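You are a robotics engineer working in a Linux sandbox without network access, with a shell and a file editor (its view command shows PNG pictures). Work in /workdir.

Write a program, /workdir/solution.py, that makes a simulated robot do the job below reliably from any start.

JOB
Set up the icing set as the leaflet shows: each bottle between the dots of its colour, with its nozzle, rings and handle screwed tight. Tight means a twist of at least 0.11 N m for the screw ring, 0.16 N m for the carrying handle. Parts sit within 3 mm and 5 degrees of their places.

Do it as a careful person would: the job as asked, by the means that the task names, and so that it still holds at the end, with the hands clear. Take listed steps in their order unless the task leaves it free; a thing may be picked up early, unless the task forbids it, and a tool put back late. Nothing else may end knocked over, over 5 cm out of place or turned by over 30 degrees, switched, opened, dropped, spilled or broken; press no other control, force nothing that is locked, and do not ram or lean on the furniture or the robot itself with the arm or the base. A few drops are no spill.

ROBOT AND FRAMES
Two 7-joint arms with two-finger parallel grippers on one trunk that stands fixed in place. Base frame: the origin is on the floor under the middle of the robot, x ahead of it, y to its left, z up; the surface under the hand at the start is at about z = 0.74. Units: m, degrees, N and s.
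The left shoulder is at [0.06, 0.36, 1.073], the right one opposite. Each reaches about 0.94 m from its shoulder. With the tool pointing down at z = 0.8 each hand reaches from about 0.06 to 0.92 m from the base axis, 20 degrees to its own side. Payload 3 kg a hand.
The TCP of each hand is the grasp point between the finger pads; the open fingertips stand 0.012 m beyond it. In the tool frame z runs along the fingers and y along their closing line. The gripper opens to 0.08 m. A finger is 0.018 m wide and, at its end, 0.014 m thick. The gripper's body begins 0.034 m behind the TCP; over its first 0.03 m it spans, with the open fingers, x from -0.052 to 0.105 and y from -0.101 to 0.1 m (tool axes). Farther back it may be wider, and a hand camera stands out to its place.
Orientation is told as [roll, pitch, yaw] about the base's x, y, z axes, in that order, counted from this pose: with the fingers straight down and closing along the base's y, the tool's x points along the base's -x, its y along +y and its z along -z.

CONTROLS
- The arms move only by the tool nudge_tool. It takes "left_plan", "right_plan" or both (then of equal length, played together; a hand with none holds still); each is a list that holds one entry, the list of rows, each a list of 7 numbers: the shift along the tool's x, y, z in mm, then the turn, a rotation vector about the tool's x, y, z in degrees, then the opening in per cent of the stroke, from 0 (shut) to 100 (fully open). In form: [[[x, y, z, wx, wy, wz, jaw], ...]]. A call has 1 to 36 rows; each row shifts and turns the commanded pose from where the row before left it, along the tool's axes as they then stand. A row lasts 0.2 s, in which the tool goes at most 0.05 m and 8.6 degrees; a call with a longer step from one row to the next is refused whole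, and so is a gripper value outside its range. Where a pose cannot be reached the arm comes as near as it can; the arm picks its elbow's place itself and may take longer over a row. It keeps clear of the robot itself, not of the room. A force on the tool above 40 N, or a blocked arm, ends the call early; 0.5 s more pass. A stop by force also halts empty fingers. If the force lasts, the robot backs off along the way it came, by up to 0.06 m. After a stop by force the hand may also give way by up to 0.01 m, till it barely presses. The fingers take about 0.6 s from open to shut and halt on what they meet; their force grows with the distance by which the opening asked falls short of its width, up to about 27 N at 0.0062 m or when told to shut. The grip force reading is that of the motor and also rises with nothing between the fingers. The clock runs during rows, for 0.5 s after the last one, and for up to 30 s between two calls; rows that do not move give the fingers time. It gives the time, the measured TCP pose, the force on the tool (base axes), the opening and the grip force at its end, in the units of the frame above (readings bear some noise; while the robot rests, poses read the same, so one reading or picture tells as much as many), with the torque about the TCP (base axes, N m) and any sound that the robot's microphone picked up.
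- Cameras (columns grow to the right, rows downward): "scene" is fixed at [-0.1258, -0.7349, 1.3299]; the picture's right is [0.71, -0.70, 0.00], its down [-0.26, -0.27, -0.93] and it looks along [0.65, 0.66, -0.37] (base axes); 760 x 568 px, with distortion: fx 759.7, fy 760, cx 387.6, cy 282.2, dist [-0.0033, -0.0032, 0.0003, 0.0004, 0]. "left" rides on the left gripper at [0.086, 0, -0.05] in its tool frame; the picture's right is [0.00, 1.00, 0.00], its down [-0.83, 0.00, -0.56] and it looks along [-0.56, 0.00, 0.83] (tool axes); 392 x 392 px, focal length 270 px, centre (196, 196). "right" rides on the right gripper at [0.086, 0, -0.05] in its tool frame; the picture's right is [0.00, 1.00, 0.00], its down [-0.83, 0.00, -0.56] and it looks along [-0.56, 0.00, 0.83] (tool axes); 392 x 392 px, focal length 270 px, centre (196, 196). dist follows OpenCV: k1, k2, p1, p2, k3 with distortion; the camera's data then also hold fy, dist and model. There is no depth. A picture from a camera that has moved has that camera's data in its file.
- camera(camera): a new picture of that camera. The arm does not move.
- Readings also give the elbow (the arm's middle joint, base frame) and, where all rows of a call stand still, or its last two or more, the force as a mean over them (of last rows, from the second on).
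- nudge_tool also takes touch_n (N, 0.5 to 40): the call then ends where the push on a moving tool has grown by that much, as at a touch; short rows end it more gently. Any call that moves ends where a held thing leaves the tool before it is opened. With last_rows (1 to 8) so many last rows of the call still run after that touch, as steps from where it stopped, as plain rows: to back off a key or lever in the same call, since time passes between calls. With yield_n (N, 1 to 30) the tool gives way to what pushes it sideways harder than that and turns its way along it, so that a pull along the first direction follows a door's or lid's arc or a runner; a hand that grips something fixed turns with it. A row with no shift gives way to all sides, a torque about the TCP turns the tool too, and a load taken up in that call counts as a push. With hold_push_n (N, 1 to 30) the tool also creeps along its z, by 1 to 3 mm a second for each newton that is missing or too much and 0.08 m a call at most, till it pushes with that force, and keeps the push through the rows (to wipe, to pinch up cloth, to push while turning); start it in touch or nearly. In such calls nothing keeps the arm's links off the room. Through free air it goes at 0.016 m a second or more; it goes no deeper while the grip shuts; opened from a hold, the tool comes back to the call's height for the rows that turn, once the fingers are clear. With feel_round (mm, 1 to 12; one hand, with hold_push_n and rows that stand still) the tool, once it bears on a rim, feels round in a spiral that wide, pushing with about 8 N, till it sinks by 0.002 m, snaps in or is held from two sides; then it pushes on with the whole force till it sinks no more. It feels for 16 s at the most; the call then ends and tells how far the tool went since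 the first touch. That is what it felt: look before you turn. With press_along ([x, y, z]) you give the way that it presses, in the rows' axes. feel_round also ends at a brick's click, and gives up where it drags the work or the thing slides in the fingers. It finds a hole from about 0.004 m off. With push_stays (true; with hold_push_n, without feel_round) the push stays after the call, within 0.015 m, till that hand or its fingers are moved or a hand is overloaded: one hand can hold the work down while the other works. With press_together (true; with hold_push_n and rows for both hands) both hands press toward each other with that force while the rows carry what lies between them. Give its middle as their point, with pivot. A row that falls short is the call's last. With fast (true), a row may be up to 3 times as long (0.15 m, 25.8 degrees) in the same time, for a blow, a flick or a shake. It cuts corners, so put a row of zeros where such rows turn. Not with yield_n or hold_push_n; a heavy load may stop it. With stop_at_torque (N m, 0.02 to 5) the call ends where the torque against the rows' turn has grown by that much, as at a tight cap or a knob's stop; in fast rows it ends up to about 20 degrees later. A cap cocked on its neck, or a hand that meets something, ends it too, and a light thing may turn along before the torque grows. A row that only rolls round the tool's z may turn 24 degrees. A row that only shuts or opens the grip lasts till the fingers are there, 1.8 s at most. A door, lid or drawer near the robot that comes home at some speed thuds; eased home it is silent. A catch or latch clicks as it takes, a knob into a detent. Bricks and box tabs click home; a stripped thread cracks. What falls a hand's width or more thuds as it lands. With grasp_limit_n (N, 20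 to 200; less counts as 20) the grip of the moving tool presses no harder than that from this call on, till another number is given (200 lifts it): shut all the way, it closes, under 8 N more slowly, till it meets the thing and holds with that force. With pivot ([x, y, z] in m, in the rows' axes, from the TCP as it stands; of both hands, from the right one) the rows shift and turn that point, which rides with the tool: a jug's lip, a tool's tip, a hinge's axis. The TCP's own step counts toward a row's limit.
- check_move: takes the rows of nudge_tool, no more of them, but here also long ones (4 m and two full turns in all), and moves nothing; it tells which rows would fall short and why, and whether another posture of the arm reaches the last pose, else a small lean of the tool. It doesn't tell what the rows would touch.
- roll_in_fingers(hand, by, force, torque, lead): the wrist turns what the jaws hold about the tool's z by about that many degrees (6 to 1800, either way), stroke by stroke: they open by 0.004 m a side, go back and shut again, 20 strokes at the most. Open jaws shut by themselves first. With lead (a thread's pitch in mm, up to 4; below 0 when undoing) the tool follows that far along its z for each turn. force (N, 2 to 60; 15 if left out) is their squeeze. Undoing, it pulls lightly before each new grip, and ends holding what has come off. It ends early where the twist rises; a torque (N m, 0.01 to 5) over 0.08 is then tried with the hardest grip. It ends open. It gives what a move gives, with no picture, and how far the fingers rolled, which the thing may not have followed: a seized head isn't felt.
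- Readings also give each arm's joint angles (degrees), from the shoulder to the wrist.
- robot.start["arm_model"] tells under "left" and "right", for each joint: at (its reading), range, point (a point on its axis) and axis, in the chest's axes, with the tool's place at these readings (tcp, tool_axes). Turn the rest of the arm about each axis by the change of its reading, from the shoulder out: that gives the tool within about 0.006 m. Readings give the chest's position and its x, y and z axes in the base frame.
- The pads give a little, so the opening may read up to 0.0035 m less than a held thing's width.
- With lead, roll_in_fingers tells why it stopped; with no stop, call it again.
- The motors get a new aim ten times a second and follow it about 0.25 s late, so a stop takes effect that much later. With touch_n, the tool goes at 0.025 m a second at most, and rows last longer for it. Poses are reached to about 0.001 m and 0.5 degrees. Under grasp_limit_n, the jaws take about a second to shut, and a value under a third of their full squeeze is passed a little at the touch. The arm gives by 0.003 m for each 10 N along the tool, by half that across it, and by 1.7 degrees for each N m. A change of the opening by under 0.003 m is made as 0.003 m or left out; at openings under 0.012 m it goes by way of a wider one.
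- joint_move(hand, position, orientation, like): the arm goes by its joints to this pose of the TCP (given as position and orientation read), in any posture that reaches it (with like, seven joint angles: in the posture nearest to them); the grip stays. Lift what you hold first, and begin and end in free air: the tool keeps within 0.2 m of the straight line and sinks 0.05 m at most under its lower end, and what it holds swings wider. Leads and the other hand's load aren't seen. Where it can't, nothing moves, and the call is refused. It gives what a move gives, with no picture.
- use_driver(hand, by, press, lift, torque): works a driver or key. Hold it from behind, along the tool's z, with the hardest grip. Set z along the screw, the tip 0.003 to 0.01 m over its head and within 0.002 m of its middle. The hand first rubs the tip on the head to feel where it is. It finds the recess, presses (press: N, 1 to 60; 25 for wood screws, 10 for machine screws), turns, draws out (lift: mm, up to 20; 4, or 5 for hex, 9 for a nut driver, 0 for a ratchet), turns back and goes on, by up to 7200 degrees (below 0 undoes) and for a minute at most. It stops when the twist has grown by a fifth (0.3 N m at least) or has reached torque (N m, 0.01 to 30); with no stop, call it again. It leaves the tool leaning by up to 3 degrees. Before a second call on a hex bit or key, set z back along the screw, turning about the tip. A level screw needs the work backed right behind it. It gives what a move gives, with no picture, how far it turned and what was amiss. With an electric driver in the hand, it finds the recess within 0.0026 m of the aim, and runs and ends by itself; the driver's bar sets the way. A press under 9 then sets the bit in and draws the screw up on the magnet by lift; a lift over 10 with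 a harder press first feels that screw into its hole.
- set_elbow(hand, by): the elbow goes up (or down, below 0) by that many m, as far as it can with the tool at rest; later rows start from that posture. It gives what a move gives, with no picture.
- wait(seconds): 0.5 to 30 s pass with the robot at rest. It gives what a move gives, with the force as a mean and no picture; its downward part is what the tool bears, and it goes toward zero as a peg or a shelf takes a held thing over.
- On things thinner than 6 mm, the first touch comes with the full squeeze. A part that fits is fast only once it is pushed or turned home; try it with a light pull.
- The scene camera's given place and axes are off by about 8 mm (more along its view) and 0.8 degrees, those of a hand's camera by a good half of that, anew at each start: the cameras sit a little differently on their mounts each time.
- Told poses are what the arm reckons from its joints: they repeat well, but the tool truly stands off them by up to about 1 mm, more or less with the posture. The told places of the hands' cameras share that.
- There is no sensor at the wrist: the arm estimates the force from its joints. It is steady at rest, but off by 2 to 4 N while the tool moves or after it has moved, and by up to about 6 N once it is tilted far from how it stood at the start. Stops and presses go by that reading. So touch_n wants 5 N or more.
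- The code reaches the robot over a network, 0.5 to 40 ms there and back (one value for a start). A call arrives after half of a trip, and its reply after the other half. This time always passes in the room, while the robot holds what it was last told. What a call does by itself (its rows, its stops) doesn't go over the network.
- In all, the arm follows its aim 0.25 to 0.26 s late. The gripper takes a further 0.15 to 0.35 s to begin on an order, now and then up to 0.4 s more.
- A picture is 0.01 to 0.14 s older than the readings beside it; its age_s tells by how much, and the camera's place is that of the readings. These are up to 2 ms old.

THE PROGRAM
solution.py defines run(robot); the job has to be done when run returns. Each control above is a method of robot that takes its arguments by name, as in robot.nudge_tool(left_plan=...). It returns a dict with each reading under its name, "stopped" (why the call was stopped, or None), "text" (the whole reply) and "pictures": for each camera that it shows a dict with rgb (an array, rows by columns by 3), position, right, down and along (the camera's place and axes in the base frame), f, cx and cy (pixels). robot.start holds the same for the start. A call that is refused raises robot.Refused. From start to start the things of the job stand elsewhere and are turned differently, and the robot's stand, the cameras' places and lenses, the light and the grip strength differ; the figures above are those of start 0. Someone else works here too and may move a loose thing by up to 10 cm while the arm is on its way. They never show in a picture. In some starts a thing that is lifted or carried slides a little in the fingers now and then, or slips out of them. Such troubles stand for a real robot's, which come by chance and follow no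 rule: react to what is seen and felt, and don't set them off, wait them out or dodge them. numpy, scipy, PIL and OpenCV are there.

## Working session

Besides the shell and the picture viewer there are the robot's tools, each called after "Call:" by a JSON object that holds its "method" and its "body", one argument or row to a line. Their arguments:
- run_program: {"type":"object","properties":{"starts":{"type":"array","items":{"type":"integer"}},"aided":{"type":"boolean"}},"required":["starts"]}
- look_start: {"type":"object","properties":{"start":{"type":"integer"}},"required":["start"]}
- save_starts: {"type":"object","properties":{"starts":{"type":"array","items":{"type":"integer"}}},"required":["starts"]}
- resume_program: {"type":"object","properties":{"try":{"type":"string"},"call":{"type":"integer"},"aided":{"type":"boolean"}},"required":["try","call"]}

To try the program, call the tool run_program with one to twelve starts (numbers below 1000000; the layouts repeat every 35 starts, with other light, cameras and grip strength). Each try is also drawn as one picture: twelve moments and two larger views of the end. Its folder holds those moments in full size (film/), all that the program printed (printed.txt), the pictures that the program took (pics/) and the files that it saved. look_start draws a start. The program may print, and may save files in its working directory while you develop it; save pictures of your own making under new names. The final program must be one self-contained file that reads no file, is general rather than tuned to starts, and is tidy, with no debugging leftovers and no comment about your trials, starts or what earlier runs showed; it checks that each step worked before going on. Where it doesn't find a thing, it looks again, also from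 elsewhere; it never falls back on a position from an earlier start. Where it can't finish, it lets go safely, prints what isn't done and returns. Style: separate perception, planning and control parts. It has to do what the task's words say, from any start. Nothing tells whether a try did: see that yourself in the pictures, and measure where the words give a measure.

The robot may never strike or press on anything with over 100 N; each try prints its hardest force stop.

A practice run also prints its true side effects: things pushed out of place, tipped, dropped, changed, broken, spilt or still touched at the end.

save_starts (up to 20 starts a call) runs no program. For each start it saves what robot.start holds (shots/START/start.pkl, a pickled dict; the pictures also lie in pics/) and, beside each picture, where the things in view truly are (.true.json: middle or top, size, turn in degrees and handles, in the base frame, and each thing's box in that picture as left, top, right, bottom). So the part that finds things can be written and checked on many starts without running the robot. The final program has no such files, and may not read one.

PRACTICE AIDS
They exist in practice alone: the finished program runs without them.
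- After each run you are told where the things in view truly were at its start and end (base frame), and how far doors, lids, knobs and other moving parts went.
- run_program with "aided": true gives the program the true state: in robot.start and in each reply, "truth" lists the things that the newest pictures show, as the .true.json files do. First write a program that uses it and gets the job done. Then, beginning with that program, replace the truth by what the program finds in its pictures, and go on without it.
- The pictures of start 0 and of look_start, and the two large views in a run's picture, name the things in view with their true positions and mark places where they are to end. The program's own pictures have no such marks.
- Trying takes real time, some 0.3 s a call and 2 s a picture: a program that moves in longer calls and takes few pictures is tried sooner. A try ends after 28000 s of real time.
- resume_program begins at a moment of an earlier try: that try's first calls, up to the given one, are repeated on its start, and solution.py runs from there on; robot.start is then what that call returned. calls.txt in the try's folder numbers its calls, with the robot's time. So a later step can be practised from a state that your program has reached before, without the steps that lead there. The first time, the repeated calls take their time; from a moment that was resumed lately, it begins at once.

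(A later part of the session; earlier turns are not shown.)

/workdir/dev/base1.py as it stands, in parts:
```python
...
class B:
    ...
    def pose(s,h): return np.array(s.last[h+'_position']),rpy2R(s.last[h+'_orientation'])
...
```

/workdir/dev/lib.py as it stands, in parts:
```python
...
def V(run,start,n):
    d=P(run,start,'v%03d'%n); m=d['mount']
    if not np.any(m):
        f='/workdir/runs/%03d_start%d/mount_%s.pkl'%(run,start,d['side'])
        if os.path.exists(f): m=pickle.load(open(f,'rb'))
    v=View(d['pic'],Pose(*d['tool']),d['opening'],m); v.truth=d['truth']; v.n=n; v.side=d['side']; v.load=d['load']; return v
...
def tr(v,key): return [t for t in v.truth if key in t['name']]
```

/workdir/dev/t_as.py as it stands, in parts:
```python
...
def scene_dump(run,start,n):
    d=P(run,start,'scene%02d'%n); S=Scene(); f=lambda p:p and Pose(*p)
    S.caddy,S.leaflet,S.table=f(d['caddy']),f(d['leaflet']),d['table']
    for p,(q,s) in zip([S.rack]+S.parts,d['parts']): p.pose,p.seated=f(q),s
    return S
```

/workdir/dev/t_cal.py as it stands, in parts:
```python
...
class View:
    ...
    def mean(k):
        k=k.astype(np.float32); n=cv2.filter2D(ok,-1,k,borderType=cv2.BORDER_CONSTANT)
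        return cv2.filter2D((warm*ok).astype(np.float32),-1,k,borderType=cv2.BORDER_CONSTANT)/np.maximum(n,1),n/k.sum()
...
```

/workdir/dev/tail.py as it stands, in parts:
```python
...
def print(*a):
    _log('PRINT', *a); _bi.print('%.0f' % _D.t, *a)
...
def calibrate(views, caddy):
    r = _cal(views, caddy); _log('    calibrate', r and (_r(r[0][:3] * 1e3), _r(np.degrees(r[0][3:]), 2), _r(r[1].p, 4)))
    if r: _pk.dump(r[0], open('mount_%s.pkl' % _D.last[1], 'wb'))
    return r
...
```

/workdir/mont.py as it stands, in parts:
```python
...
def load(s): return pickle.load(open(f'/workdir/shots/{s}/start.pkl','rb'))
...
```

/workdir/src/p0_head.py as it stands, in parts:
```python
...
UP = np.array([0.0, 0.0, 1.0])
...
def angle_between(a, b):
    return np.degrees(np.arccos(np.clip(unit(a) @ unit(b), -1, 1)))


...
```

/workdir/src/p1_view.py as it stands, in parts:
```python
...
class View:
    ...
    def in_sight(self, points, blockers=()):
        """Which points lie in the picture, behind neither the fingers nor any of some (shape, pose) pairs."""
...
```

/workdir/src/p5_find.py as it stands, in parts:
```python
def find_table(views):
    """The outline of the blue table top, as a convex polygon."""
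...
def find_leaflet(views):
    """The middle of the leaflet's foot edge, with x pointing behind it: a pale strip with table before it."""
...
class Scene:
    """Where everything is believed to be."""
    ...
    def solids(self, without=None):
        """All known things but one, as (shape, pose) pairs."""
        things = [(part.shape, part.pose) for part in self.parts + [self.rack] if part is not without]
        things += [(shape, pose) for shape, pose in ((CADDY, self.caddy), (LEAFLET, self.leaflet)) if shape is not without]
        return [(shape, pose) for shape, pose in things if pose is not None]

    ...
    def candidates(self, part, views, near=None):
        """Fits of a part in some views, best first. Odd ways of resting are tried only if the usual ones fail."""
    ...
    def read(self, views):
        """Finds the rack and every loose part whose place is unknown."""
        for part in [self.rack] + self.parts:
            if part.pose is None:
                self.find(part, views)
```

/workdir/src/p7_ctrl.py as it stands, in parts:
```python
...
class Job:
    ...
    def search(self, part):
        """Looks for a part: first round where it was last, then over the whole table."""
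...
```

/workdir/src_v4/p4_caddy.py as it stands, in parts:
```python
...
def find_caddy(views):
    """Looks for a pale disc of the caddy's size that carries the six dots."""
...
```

```bash
cd /workdir; cat dev/lib.py dev/t_as.py dev/t_new.py dev/t_d2.py dev/t_v.py dev/ed.py S L; ls dev; ls runs; ls runs/017*/
```

```text
import sys,glob; sys.path.insert(0,'/workdir')
from mont import *
for f in sorted(glob.glob('/workdir/src/p*.py')): exec(compile(open(f).read(),f,'exec'))
R0=np.diag([-1.,1,-1])
S11=[35,38,43,47,49,55,60,61,62,69]
def toolof(S,h): return Pose(S[h+'_position'],Rotation.from_euler('xyz',S[h+'_orientation'],degrees=True).as_matrix()@R0)
def handof(p):
    S=p['state']; return min(('left','right'),key=lambda h:np.linalg.norm(np.array(S[h+'_position'])-p['position']))
def mkview(p,cal):
    h=handof(p); S=p['state']; v=View(p,toolof(S,h),S[h+'_opening'],cal[:6] if h=='left' else cal[6:12]); v.truth=p.get('truth'); v.hand=h; return v
def draw(v,items,f=3,crop=None,gamma=.7):
    im=cv2.resize((255*(v.rgb/255)**gamma).astype(np.uint8),None,fx=f,fy=f,interpolation=cv2.INTER_CUBIC); U=[]
    for k,(sh,pose) in enumerate(items):
        X,N=sh.outline(pose,v); uv=(v.project(pose@X)+.5)*f-.5; U.append(uv)
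        for u in uv:
            if 0<=u[0]<392*f-1 and 0<=u[1]<392*f-1: im[int(round(u[1])),int(round(u[0]))]=(255,0,0); im[int(round(u[1])),min(int(round(u[0]))+1,392*f-1)]=(255,255,0)
    if crop:
        c=(np.vstack(U).min(0)+np.vstack(U).max(0))/2; im=cv2.getRectSubPix(im,(crop,crop),(float(round(c[0]))+.5,float(round(c[1]))+.5))
    return np.ascontiguousarray(im[::-1,::-1])
def true_poses(truth):
    out=[]
    for t in truth:
        n=t['name']; c=np.array(t['centre'])
        sh=BOTTLE if 'bottle' in n else RING if 'ring' in n else HANDLE if 'handle' in n else NOZZLE if 'nozzle' in n and 'rack' not in n else None
        if sh is None or t['tilt']>5: continue
        out.append((n,sh,Pose(vec(c[0],c[1],t['foot_top_z'][0]),turn(UP,t['yaw']))))
    return out
def V(run,start,n):
    d=P(run,start,'v%03d'%n); m=d['mount']
    if not np.any(m):
        f='/workdir/runs/%03d_start%d/mount_%s.pkl'%(run,start,d['side'])
        if os.path.exists(f): m=pickle.load(open(f,'rb'))
    v=View(d['pic'],Pose(*d['tool']),d['opening'],m); v.truth=d['truth']; v.n=n; v.side=d['side']; v.load=d['load']; return v
def sheet(run,start,ns,f=1.0,c=4,out='a'):
    save(out,grid([lab(flip(P(run,start,'v%03d'%n)['pic']['rgb'],f),n) for n in ns],c))
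def tr(v,key): return [t for t in v.truth if key in t['name']]
from lib import *
import time
def scene_dump(run,start,n):
    d=P(run,start,'scene%02d'%n); S=Scene(); f=lambda p:p and Pose(*p)
    S.caddy,S.leaflet,S.table=f(d['caddy']),f(d['leaflet']),d['table']
    for p,(q,s) in zip([S.rack]+S.parts,d['parts']): p.pose,p.seated=f(q),s
    return S
from t_as import *
for run,st,dump,ns,idx,key in ((16,11,3,[15,16],0,'pink'),(16,11,4,[21,22],0,'pink'),(16,11,7,[44,45],1,'green'),(16,33,2,[43,44],3,'handle'),(16,8,1,[25,26],8,'blue')):
    S=scene_dump(run,st,dump); part=S.parts[idx]; part.pose=None; views=[V(run,st,n) for n in ns]; t=tr(views[-1],key)[0]; t0=time.time()
    F=S.candidates(part,views,np.array(t['centre'])+.03)
    print(part.name,t['tilt'],[(round(float(f.support),2),((f.pose@part.shape.middle-t['centre'])*1e3).round(1).tolist(),int(angle_between(f.pose.axis,UP))) for f in F[:3]],'%.1fs'%(time.time()-t0))
    part.pose=F[0].pose; Pl=Planner(S); d=lambda m:m and (m.side,round(m.cost,1),m.grasp and m.grasp.key,(m.place.p-m.take.p).round(3).tolist())
    t0=time.time(); print('   ',d(Pl.plan(part,[(0,{0:S.pocket('pink'),1:S.pocket('green'),3:S.on_stud(0),8:S.on_stud(.05)}[idx])],idx==3)),d(Pl.plan_relay(part)),'%.1fs'%(time.time()-t0)); t0=time.time()
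    print('   ',d(Pl.plan_drag(part)),'%.1fs'%(time.time()-t0),end=' '); t0=time.time()
    print([( (T@CAMERA_PLACE)-part.middle).round(2).tolist() for T in Pl.close_viewpoints('left' if idx<8 else 'right',part)],'%.1fs'%(time.time()-t0))
from t_as import *
ims=[]
for run,st,dump,ns,idx,key in ((17,14,86,[150,151],9,'silver'),(17,14,87,[152,153],9,'silver'),(17,16,13,[46,47],9,'silver'),(17,12,13,[70,71],4,'screw')):
    S=scene_dump(run,st,dump); part=S.parts[idx]; part.pose=None; views=[V(run,st,n) for n in ns]
    ims+=[flip((np.dstack([np.nan_to_num(c,nan=0),np.nan_to_num(c,nan=0),np.nan_to_num(c,nan=.5)])*160+v.rgb*.35).astype(np.uint8),.75) for v in views for c in [S.strange_edges(part,v)]]
save('a',grid(ims,4))
from lib import *
ims=[]
for a in sys.argv[2:]:
    s,n=map(int,a.split(':')); ims.append(lab(flip(P(int(sys.argv[1]),s,'v%03d'%n)['pic']['rgb'],1),a))
save('a',grid(ims,3))
def sub(f,a,b,n=1):
    f='/workdir/'+f; s=open(f).read(); assert s.count(a)>=1,(f,a); assert n==0 or s.count(a)==n,(f,a,s.count(a)); open(f,'w').write(s.replace(a,b))
def between(f,a,b,new):
    f='/workdir/'+f; s=open(f).read(); assert s.count(a)==1,(f,a,s.count(a)); i=s.index(a); j=s.index(b,i+1); open(f,'w').write(s[:i]+new+s[j:])
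#!/bin/bash
# S run : short story of every start of a run
for d in /workdir/runs/$(printf %03d $1)_start*; do [ -n "$2" ] && [ "${d##*start}" != "$2" ] && continue; echo "## ${d##*/}"; python3 - $d <<'P'
import sys,re
out=[];last=None
for l in open(sys.argv[1]+'/log.txt'):
    t=l[:6].strip(); r=l[7:].strip(); s=None
    if r.startswith('DROP'): s='\n'+t+' '+r[:r.index(' at')].replace('after ',''); wait=r.split()[-7] if 0 else None
    elif r.startswith('STEP'): s=r[5:].replace('tries ','t') if not re.search(r'ok tries [01] ',r) else None
    elif r.startswith('PRINT Setback') and 'dropped' not in r: s='!'+t+' '+re.sub(r'stopped in row \d+ \(\w+ hand\): |; the commanded.*','',r[15:])[:44]
    elif re.match(r'(--|==) (relay|drag|hand_over|put_aside|resume)',r): s=r.split()[1]
    elif r.startswith('find') and float(t)>40:
        m=re.search(r'\| (\S+) at .*? tilt (\S+)(?: err (\[.*?\]) tilt (\d+))?',r)
        s='f:none' if not m else 'f%s/%.0f(%s,e%.0f)'%(m[1][1:],float(m[2]),m[4],sum(x*x for x in eval(m[3] or '[0]'))**.5)
    elif 'Traceback' in r or 'set_e' in r or 'WRIST' in r: s=r[:5] if 'set_e' not in r else 'elbow'
    if s and s!=last: out.append(s); last=s
print(' '.join(out))
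P
done
#!/bin/bash
# L run start t0 t1 [width]
awk -v a=${3:-0} -v b=${4:-99999} '$1>=a && $1<=b' /workdir/runs/$(printf %03d $1)_start$2/log.txt | grep -v "  #[0-9]* view" | sed -e 's/ j[-0-9,]* / /' -e "s/'//g" -e 's/, /,/g' -e 's/  */ /g' | cut -c1-${5:-190}
a1.py
a2.py
a3.py
base0.py
base1.py
cal1.npy
cal11.pkl
cal11b.pkl
cal1b.npy
ed.py
lib.py
t_as.py
t_b6.py
t_bf.py
t_bf2.py
t_c.py
t_cal.py
t_cal2.py
t_col.py
t_d1.py
t_d2.py
t_dims.py
t_find.py
t_fing.py
t_fit.py
t_gap.py
t_hh.py
t_ho.py
t_ho2.py
t_ho3.py
t_ho4.py
t_hp.py
t_j.py
t_lb.py
t_lb2.py
t_lh.py
t_lh2.py
t_lh3.py
t_new.py
t_noz.py
t_pad.py
t_pad2.py
t_plan.py
t_pocket.py
t_prof.py
t_prof2.py
t_read.py
t_ring.py
t_ring2.py
t_tint.py
t_v.py
tail.py
v1.py
x_bend.py
x_drop.py
x_tumble.py
002_start1
004_start1
005_start1
006_start1
007_start1
008_start1
009_start1
010_start1
011_start35
011_start38
011_start43
011_start47
011_start49
011_start55
011_start60
011_start61
011_start62
011_start69
012_start1
012_start2
013_start1
013_start2
013_start3
013_start5
014_start0
014_start1
014_start10
014_start4
014_start6
014_start7
014_start8
014_start9
015_start1
016_start11
016_start13
016_start18
016_start20
016_start25
016_start26
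016_start27
016_start3
016_start33
016_start4
016_start6
016_start8
017_start12
017_start14
017_start15
017_start16
runs/017_start12/:
calls.txt
film
film.png
log.txt
mount_left.pkl
mount_right.pkl
pics
printed.txt
scene01.pkl
scene02.pkl
scene03.pkl
scene04.pkl
scene05.pkl
scene06.pkl
scene07.pkl
scene08.pkl
scene09.pkl
scene10.pkl
scene11.pkl
scene12.pkl
scene13.pkl
scene14.pkl
scene15.pkl
scene16.pkl
scene17.pkl
scene18.pkl
scene19.pkl
scene20.pkl
solution.py
v001.pkl
v002.pkl
v003.pkl
v004.pkl
v005.pkl
v006.pkl
v007.pkl
v008.pkl
v009.pkl
v010.pkl
v011.pkl
v012.pkl
v013.pkl
v014.pkl
v015.pkl
v016.pkl
v017.pkl
v018.pkl
v019.pkl
v020.pkl
v021.pkl
v022.pkl
v023.pkl
v024.pkl
v025.pkl
v026.pkl
v027.pkl
v028.pkl
v029.pkl
v030.pkl
v031.pkl
v032.pkl
v033.pkl
v034.pkl
v035.pkl
v036.pkl
v037.pkl
v038.pkl
v039.pkl
v040.pkl
v041.pkl
v042.pkl
v043.pkl
v044.pkl
v045.pkl
v046.pkl
v047.pkl
v048.pkl
v049.pkl
v050.pkl
v051.pkl
v052.pkl
v053.pkl
v054.pkl
v055.pkl
v056.pkl
v057.pkl
v058.pkl
v059.pkl
v060.pkl
v061.pkl
v062.pkl
v063.pkl
v064.pkl
v065.pkl
v066.pkl
v067.pkl
v068.pkl
v069.pkl
v070.pkl
v071.pkl
v072.pkl
v073.pkl
v074.pkl
v075.pkl
v076.pkl
v077.pkl
v078.pkl
v079.pkl
v080.pkl
v081.pkl
v082.pkl
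v083.pkl
v084.pkl
v085.pkl
v086.pkl
v087.pkl
v088.pkl
v089.pkl
v090.pkl
v091.pkl

runs/017_start14/:
calls.txt
film
film.png
log.txt
mount_left.pkl
mount_right.pkl
pics
printed.txt
scene01.pkl
scene02.pkl
scene03.pkl
scene04.pkl
scene05.pkl
scene06.pkl
scene07.pkl
scene08.pkl
scene09.pkl
scene10.pkl
scene11.pkl
scene12.pkl
scene13.pkl
scene14.pkl
scene15.pkl
scene16.pkl
scene17.pkl
scene18.pkl
scene19.pkl
scene20.pkl
scene21.pkl
scene22.pkl
scene23.pkl
scene24.pkl
scene25.pkl
scene26.pkl
scene27.pkl
scene28.pkl
scene29.pkl
scene30.pkl
scene31.pkl
scene32.pkl
scene33.pkl
scene34.pkl
scene35.pkl
scene36.pkl
scene37.pkl
scene38.pkl
scene39.pkl
scene40.pkl
scene41.pkl
scene42.pkl
scene43.pkl
scene44.pkl
scene45.pkl
scene46.pkl
scene47.pkl
scene48.pkl
scene49.pkl
scene50.pkl
scene51.pkl
scene52.pkl
scene53.pkl
scene54.pkl
scene55.pkl
scene56.pkl
scene57.pkl
scene58.pkl
scene59.pkl
scene60.pkl
scene61.pkl
scene62.pkl
scene63.pkl
scene64.pkl
scene65.pkl
scene66.pkl
scene67.pkl
scene68.pkl
scene69.pkl
scene70.pkl
scene71.pkl
scene72.pkl
scene73.pkl
scene74.pkl
scene75.pkl
scene76.pkl
scene77.pkl
scene78.pkl
scene79.pkl
scene80.pkl
scene81.pkl
scene82.pkl
scene83.pkl
scene84.pkl
scene85.pkl
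scene86.pkl
scene87.pkl
scene88.pkl
scene89.pkl
solution.py
v001.pkl
v002.pkl
v003.pkl
v004.pkl
v005.pkl
v006.pkl
v007.pkl
v008.pkl
v009.pkl
v010.pkl
v011.pkl
v012.pkl
v013.pkl
v014.pkl
v015.pkl
v016.pkl
v017.pkl
v018.pkl
v019.pkl
v020.pkl
v021.pkl
v022.pkl
v023.pkl
v024.pkl
v025.pkl
v026.pkl
v027.pkl
v028.pkl
v029.pkl
v030.pkl
v031.pkl
v032.pkl
v033.pkl
v034.pkl
v035.pkl
v036.pkl
v037.pkl
v038.pkl
v039.pkl
v040.pkl
v041.pkl
v042.pkl
v043.pkl
v044.pkl
v045.pkl
v046.pkl
v047.pkl
v048.pkl
v049.pkl
v050.pkl
v051.pkl
v052.pkl
v053.pkl
v054.pkl
v055.pkl
v056.pkl
v057.pkl
v058.pkl
v059.pkl
v060.pkl
v061.pkl
v062.pkl
v063.pkl
v064.pkl
v065.pkl
v066.pkl
v067.pkl
v068.pkl
v069.pkl
v070.pkl
v071.pkl
v072.pkl
v073.pkl
v074.pkl
v075.pkl
v076.pkl
v077.pkl
v078.pkl
v079.pkl
v080.pkl
v081.pkl
v082.pkl
v083.pkl
v084.pkl
v085.pkl
v086.pkl
v087.pkl
v088.pkl
v089.pkl
v090.pkl
v091.pkl
v092.pkl
v093.pkl
v094.pkl
v095.pkl
v096.pkl
v097.pkl
v098.pkl
v099.pkl
v100.pkl
v101.pkl
v102.pkl
v103.pkl
v104.pkl
v105.pkl
v106.pkl
v107.pkl
v108.pkl
v109.pkl
v110.pkl
v111.pkl
v112.pkl
v113.pkl
v114.pkl
v115.pkl
v116.pkl
v117.pkl
v118.pkl
v119.pkl
v120.pkl
v121.pkl
v122.pkl
v123.pkl
v124.pkl
v125.pkl
v126.pkl
v127.pkl
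v128.pkl
v129.pkl
v130.pkl
v131.pkl
v132.pkl
v133.pkl
v134.pkl
v135.pkl
v136.pkl
v137.pkl
v138.pkl
v139.pkl
v140.pkl
v141.pkl
v142.pkl
v143.pkl
v144.pkl
v145.pkl
v146.pkl
v147.pkl
v148.pkl
v149.pkl
v150.pkl
v151.pkl
v152.pkl
v153.pkl
v154.pkl
v155.pkl
v156.pkl
v157.pkl
v158.pkl
v159.pkl
v160.pkl
v161.pkl

runs/017_start15/:
calls.txt
film
film.png
log.txt
mount_left.pkl
mount_right.pkl
pics
printed.txt
scene01.pkl
scene02.pkl
scene03.pkl
scene04.pkl
scene05.pkl
scene06.pkl
scene07.pkl
scene08.pkl
scene09.pkl
scene10.pkl
scene11.pkl
scene12.pkl
scene13.pkl
scene14.pkl
scene15.pkl
scene16.pkl
scene17.pkl
scene18.pkl
scene19.pkl
scene20.pkl
scene21.pkl
scene22.pkl
scene23.pkl
scene24.pkl
scene25.pkl
scene26.pkl
scene27.pkl
scene28.pkl
scene29.pkl
scene30.pkl
scene31.pkl
scene32.pkl
scene33.pkl
scene34.pkl
scene35.pkl
scene36.pkl
scene37.pkl
scene38.pkl
scene39.pkl
scene40.pkl
scene41.pkl
scene42.pkl
scene43.pkl
scene44.pkl
scene45.pkl
scene46.pkl
scene47.pkl
scene48.pkl
scene49.pkl
scene50.pkl
scene51.pkl
scene52.pkl
scene53.pkl
scene54.pkl
scene55.pkl
scene56.pkl
scene57.pkl
scene58.pkl
scene59.pkl
scene60.pkl
scene61.pkl
scene62.pkl
scene63.pkl
scene64.pkl
scene65.pkl
scene66.pkl
scene67.pkl
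scene68.pkl
scene69.pkl
scene70.pkl
scene71.pkl
scene72.pkl
scene73.pkl
scene74.pkl
scene75.pkl
scene76.pkl
scene77.pkl
solution.py
v001.pkl
v002.pkl
v003.pkl
v004.pkl
v005.pkl
v006.pkl
v007.pkl
v008.pkl
v009.pkl
v010.pkl
v011.pkl
v012.pkl
v013.pkl
v014.pkl
v015.pkl
v016.pkl
v017.pkl
v018.pkl
v019.pkl
v020.pkl
v021.pkl
v022.pkl
v023.pkl
v024.pkl
v025.pkl
v026.pkl
v027.pkl
v028.pkl
v029.pkl
v030.pkl
v031.pkl
v032.pkl
v033.pkl
v034.pkl
v035.pkl
v036.pkl
v037.pkl
v038.pkl
v039.pkl
v040.pkl
v041.pkl
v042.pkl
v043.pkl
v044.pkl
v045.pkl
v046.pkl
v047.pkl
v048.pkl
v049.pkl
v050.pkl
v051.pkl
v052.pkl
v053.pkl
v054.pkl
v055.pkl
v056.pkl
v057.pkl
v058.pkl
v059.pkl
v060.pkl
v061.pkl
v062.pkl
v063.pkl
v064.pkl
v065.pkl
v066.pkl
v067.pkl
v068.pkl
v069.pkl
v070.pkl
v071.pkl
v072.pkl
v073.pkl
v074.pkl
v075.pkl
v076.pkl
v077.pkl
v078.pkl
v079.pkl
v080.pkl
v081.pkl
v082.pkl
v083.pkl
v084.pkl
v085.pkl
v086.pkl
v087.pkl
v088.pkl
v089.pkl
v090.pkl
v091.pkl
v092.pkl
v093.pkl
v094.pkl
v095.pkl
v096.pkl
v097.pkl
v098.pkl
v099.pkl
v100.pkl
v101.pkl
v102.pkl
v103.pkl
v104.pkl
v105.pkl
v106.pkl
v107.pkl
v108.pkl
v109.pkl
v110.pkl
v111.pkl
v112.pkl
v113.pkl
v114.pkl
v115.pkl
v116.pkl
v117.pkl
v118.pkl
v119.pkl
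v120.pkl
v121.pkl
v122.pkl
v123.pkl
v124.pkl
v125.pkl
v126.pkl
v127.pkl
v128.pkl
v129.pkl
v130.pkl
v131.pkl
v132.pkl
v133.pkl
v134.pkl
v135.pkl
v136.pkl
v137.pkl
v138.pkl
v139.pkl
v140.pkl
v141.pkl
v142.pkl
v143.pkl
v144.pkl
v145.pkl
v146.pkl
v147.pkl
v148.pkl
v149.pkl
v150.pkl
v151.pkl

runs/017_start16/:
calls.txt
film
film.png
log.txt
mount_left.pkl
mount_right.pkl
pics
printed.txt
scene01.pkl
scene02.pkl
scene03.pkl
scene04.pkl
scene05.pkl
scene06.pkl
scene07.pkl
scene08.pkl
scene09.pkl
scene10.pkl
scene11.pkl
scene12.pkl
scene13.pkl
scene14.pkl
scene15.pkl
scene16.pkl
scene17.pkl
scene18.pkl
scene19.pkl
solution.py
v001.pkl
v002.pkl
v003.pkl
v004.pkl
v005.pkl
v006.pkl
v007.pkl
v008.pkl
v009.pkl
v010.pkl
v011.pkl
v012.pkl
v013.pkl
v014.pkl
v015.pkl
v016.pkl
v017.pkl
v018.pkl
v019.pkl
v020.pkl
v021.pkl
v022.pkl
v023.pkl
v024.pkl
v025.pkl
v026.pkl
v027.pkl
v028.pkl
v029.pkl
v030.pkl
v031.pkl
v032.pkl
v033.pkl
v034.pkl
v035.pkl
v036.pkl
v037.pkl
v038.pkl
v039.pkl
v040.pkl
v041.pkl
v042.pkl
v043.pkl
v044.pkl
v045.pkl
v046.pkl
v047.pkl
v048.pkl
v049.pkl
v050.pkl
v051.pkl
v052.pkl
v053.pkl
v054.pkl
v055.pkl
v056.pkl
v057.pkl
v058.pkl
v059.pkl
v060.pkl
v061.pkl
v062.pkl
v063.pkl
v064.pkl
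v065.pkl
v066.pkl
v067.pkl
v068.pkl
v069.pkl
v070.pkl
v071.pkl
v072.pkl
v073.pkl
```

```bash
cd /workdir/dev; cat > t_bench.py <<'E'
from t_as import *
import re,collections,multiprocessing as mp
NAMES=['pink bottle','green bottle','chocolate bottle','handle','ring','ring','ring','gold nozzle','blue nozzle','silver nozzle']
KEY={'pink bottle':'pink','green bottle':'green','chocolate bottle':'chocolate','handle':'handle','ring':'screw','gold nozzle':'gold','blue nozzle':'blue','silver nozzle':'silver'}
def aim(views):
    A=sum(np.eye(3)-np.outer(v.camera.axis,v.camera.axis) for v in views); b=sum((np.eye(3)-np.outer(v.camera.axis,v.camera.axis))@v.camera.p for v in views)
    return np.linalg.lstsq(A,b,rcond=None)[0]
def cases(runs):
    out=[]
    for run in runs:
        for d in sorted(glob.glob('/workdir/runs/%03d_start*'%run)):
            st=int(d.split('start')[1]); dump=None; name=None
            for l in open(d+'/log.txt'):
                m=re.search(r'DUMP (\d+) (search|inspect)',l)
                if m: dump=int(m[1]); why=m[2]; name=None; continue
                m=re.search(r'(== search|-- inspect) (.*)',l)
                if m: name=m[2].strip(); continue
                m=re.search(r'find (.*?) (\[[\d, ]+\])',l)
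                if m and dump and m[1]==name and 2<=len(eval(m[2]))<=4:
                    out.append((run,st,dump,why,name,eval(m[2])))
    return out
def prep(c):
    run,st,dump,why,name,ns=c
    S=scene_dump(run,st,dump); views=[V(run,st,n) for n in ns]; near=aim(views[:2]); 
    idx=[i for i,n in enumerate(NAMES) if n==name]
    if name=='ring':
        idx=sorted(idx,key=lambda i:-1 if S.parts[i].pose is None else np.linalg.norm(S.parts[i].middle-near))
    part=S.parts[idx[0]]
    if why=='search': part.pose=None
    T=[t for v in views for t in tr(v,KEY[name]) if ('rack' not in t['name'])]
    if name=='ring': T=[t for t in T if all(np.linalg.norm(r.middle-t['centre'])>.012 for r in S.rings if r is not part and r.pose)]
    t=min(T,key=lambda t:np.linalg.norm(near-t['centre'])) if T else None
    return S,part,views,near,t
def one(c):
    S,part,views,near,t=prep(c); t0=time.time(); F=S.candidates(part,views,near); dt=time.time()-t0
    f=F[0] if F else None
    e=None if not(f and t) else np.linalg.norm(f.pose@part.shape.middle-t['centre'])*1e3
    sight=t and max(v.in_sight(np.array([t['centre']]),S.solids(part)).mean() for v in views)
    return c,t and (np.round(t['centre'],3).tolist(),t['tilt']),f and round(float(f.support),2),f and int(angle_between(f.pose.axis,UP)),e and round(e,1),round(dt,1),sight,t and round(np.linalg.norm((near-t['centre'])[:2]),2)
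if __name__=='__main__':
    runs=[int(a) for a in sys.argv[1].split(',')]; per=int(sys.argv[2]); only=sys.argv[3] if len(sys.argv)>3 else ''
    f='/workdir/dev/bench_%s.pkl'%sys.argv[1]
    if os.path.exists(f): C=pickle.load(open(f,'rb'))
    else:
        C=[]
        for c in cases(runs):
            try: t=prep(c)[4]
            except Exception as e: print('skip',c,e); continue
            C.append((c,t and tuple(np.round(np.array(t['centre'])/.01).astype(int))))
        pickle.dump(C,open(f,'wb'))
    n=collections.Counter(); sel=[]
    for c,k in C:
        k=(c[0],c[1],c[3],c[4],k); n[k]+=1
        if n[k]<=per and only in c[4]: sel.append(c)
    good=0;T=0
    with mp.Pool(2) as p:
        for r in p.imap(one,sel):
            ok=r[4] is not None and r[4]<5 and r[2]>.5; good+=ok; T+=r[5]
            if not ok or r[5]>25: print('OK ' if ok else 'BAD',*r[0],'true',r[1],'sup',r[2],'tilt',r[3],'err',r[4],'%.0fs'%r[5],'sight',r[6],'off',r[7])
    print(good,'of',len(sel),'mean %.1fs'%(T/len(sel)))
E
export OMP_NUM_THREADS=1 OPENBLAS_NUM_THREADS=1; time python t_bench.py 16,17 1
```

```text
BAD 16 13 5 search handle [54, 55] true ([0.358, 0.225, 0.754], 87) sup 0.33 tilt 89 err 263.7 13s sight 0.0 off 0.23
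BAD 17 14 87 inspect silver nozzle [152, 153] true ([0.659, -0.094, 0.774], 0) sup 0.6 tilt 122 err 17.9 11s sight 1.0 off 0.14
98 of 100 mean 3.7s
real	3m37.008s
user	6m10.614s
sys	0m6.785s
```

```bash
cd /workdir/dev; cat > t_survey.py <<'E'
from t_as import *
import re,multiprocessing as mp
def one(a):
    run,st=a; d='/workdir/runs/%03d_start%d'%(run,st); L=open(d+'/log.txt').read()
    ns=eval(re.search(r'find rack (\[[\d, ]+\])',L)[1]); views=[V(run,st,n) for n in ns]
    S=Scene(); c=re.search(r'calibrate \(.*?\], \[.*?\], (\[.*?\])\)',L)
    S.caddy=calibrate([v for v in views if v.side=='left'],find_caddy(views[:3]))[1]; S.leaflet=find_leaflet(views); S.table=find_table(views)
    t0=time.time(); S.read(views); T=[t for v in views for t in v.truth]; out=[]
    for p in S.parts:
        if p.pose is None: out.append(p.name+' MISSING'); continue
        key={'ring':'screw','handle':'handle'}.get(p.kind.name,p.colour)
        e=min(np.linalg.norm(p.pose@p.shape.middle-t['centre']) for t in T if key in t['name'])*1e3
        if e>3: out.append('%s %.0f'%(p.name,e))
    return a,out,'%.0fs'%(time.time()-t0)
A=[(r,int(d.split('start')[1])) for r in map(int,sys.argv[1].split(',')) for d in sorted(glob.glob('/workdir/runs/%03d_start*'%r))]
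with mp.Pool(2) as p:
    R=p.map(one,A); print([r for r in R if r[1]],len(R),[r[2] for r in R])
E
export OMP_NUM_THREADS=1 OPENBLAS_NUM_THREADS=1; time python t_survey.py 16,17; time python t_bench.py 16,17 6 silver
```

```text
[((16, 11), ['handle 5'], '13s'), ((16, 13), ['handle 3'], '23s'), ((16, 25), ['chocolate bottle 3'], '32s'), ((16, 27), ['handle 7'], '29s'), ((16, 8), ['handle MISSING'], '21s')] 16 ['13s', '23s', '23s', '21s', '32s', '22s', '29s', '20s', '23s', '22s', '7s', '21s', '9s', '9s', '8s', '7s']
BAD 17 14 87 inspect silver nozzle [152, 153] true ([0.659, -0.094, 0.774], 0) sup 0.6 tilt 122 err 17.9 10s sight 1.0 off 0.14
BAD 17 16 14 search silver nozzle [49, 50, 51, 52] true ([0.644, -0.274, 0.749], 105) sup 0.37 tilt 0 err 11.9 13s sight 1.0 off 0.19
7 of 9 mean 8.0s
real	2m51.936s
user	5m11.559s
sys	0m2.842s

real	0m40.797s
user	1m6.855s
sys	0m1.598s
```

```bash
cd /workdir; for s in 8 27 11; do grep -m12 " find " runs/016_start$s/log.txt | grep handle | cut -c1-260; done; grep -m12 " find " runs/017_start12/log.txt | grep handle | cut -c1-260; diff <(grep -A2 "^HANDLE = " runs/016_start8/solution.py) <(grep -A2 "^HANDLE = " src/p2_shapes.py)
```

```text
  35.6     find handle [1, 2, 3, 4, 5, 6, 7, 8, 9, 10, 11] 89.4s | 0.53 at [0.767, -0.1917, 0.761] tilt 94.4 err [2.0, -1.7, 1.0] tilt 94 | 0.52 at [0.7651, -0.1929, 0.7598] tilt 93.4 err [0.1, -2.9, -0.2] tilt 94
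  35.2     find handle [1, 2, 3, 4, 5, 6, 7, 8, 9, 10, 11] 84.1s | 0.68 at [0.8651, -0.194, 0.7548] tilt 86.8 err [4.1, 1.0, -6.2] tilt 93 | 0.51 at [0.8684, -0.1934, 0.7553] tilt 86.4 err [7.4, 1.6, -5.7] tilt 93
  35.5     find handle [1, 2, 3, 4, 5, 6, 7, 8, 9, 10, 11] 1.0s | 0.94 at [0.793, -0.1025, 0.8205] tilt 0.2 err [4.0, -0.5, -3.5] tilt 0 | 0.00 at [0.7768, 0.0656, 0.8225] tilt 0.0 err [-12.2, 167.6, -1.5] tilt 0
  37.3     find handle [1, 2, 3, 4, 5, 6, 7, 8, 9, 10, 11] 0.4s | 0.83 at [0.6595, -0.1399, 0.8223] tilt 0.1 err [1.5, -0.9, -1.7] tilt 0 | 0.00 at [0.6907, 0.025, 0.8226] tilt 0.0 err [32.7, 164.0, -1.4] tilt 0
1c1
< HANDLE = Shape([revolved((0, 11), (4, 11), (20, 6), (21, 4.5)), revolved((21, 4.5), (112, 4.5)),
---
> HANDLE = Shape([revolved((0, 12), (3, 12), (20, 7), (21, 5)), revolved((21, 5), (112, 5)),
```

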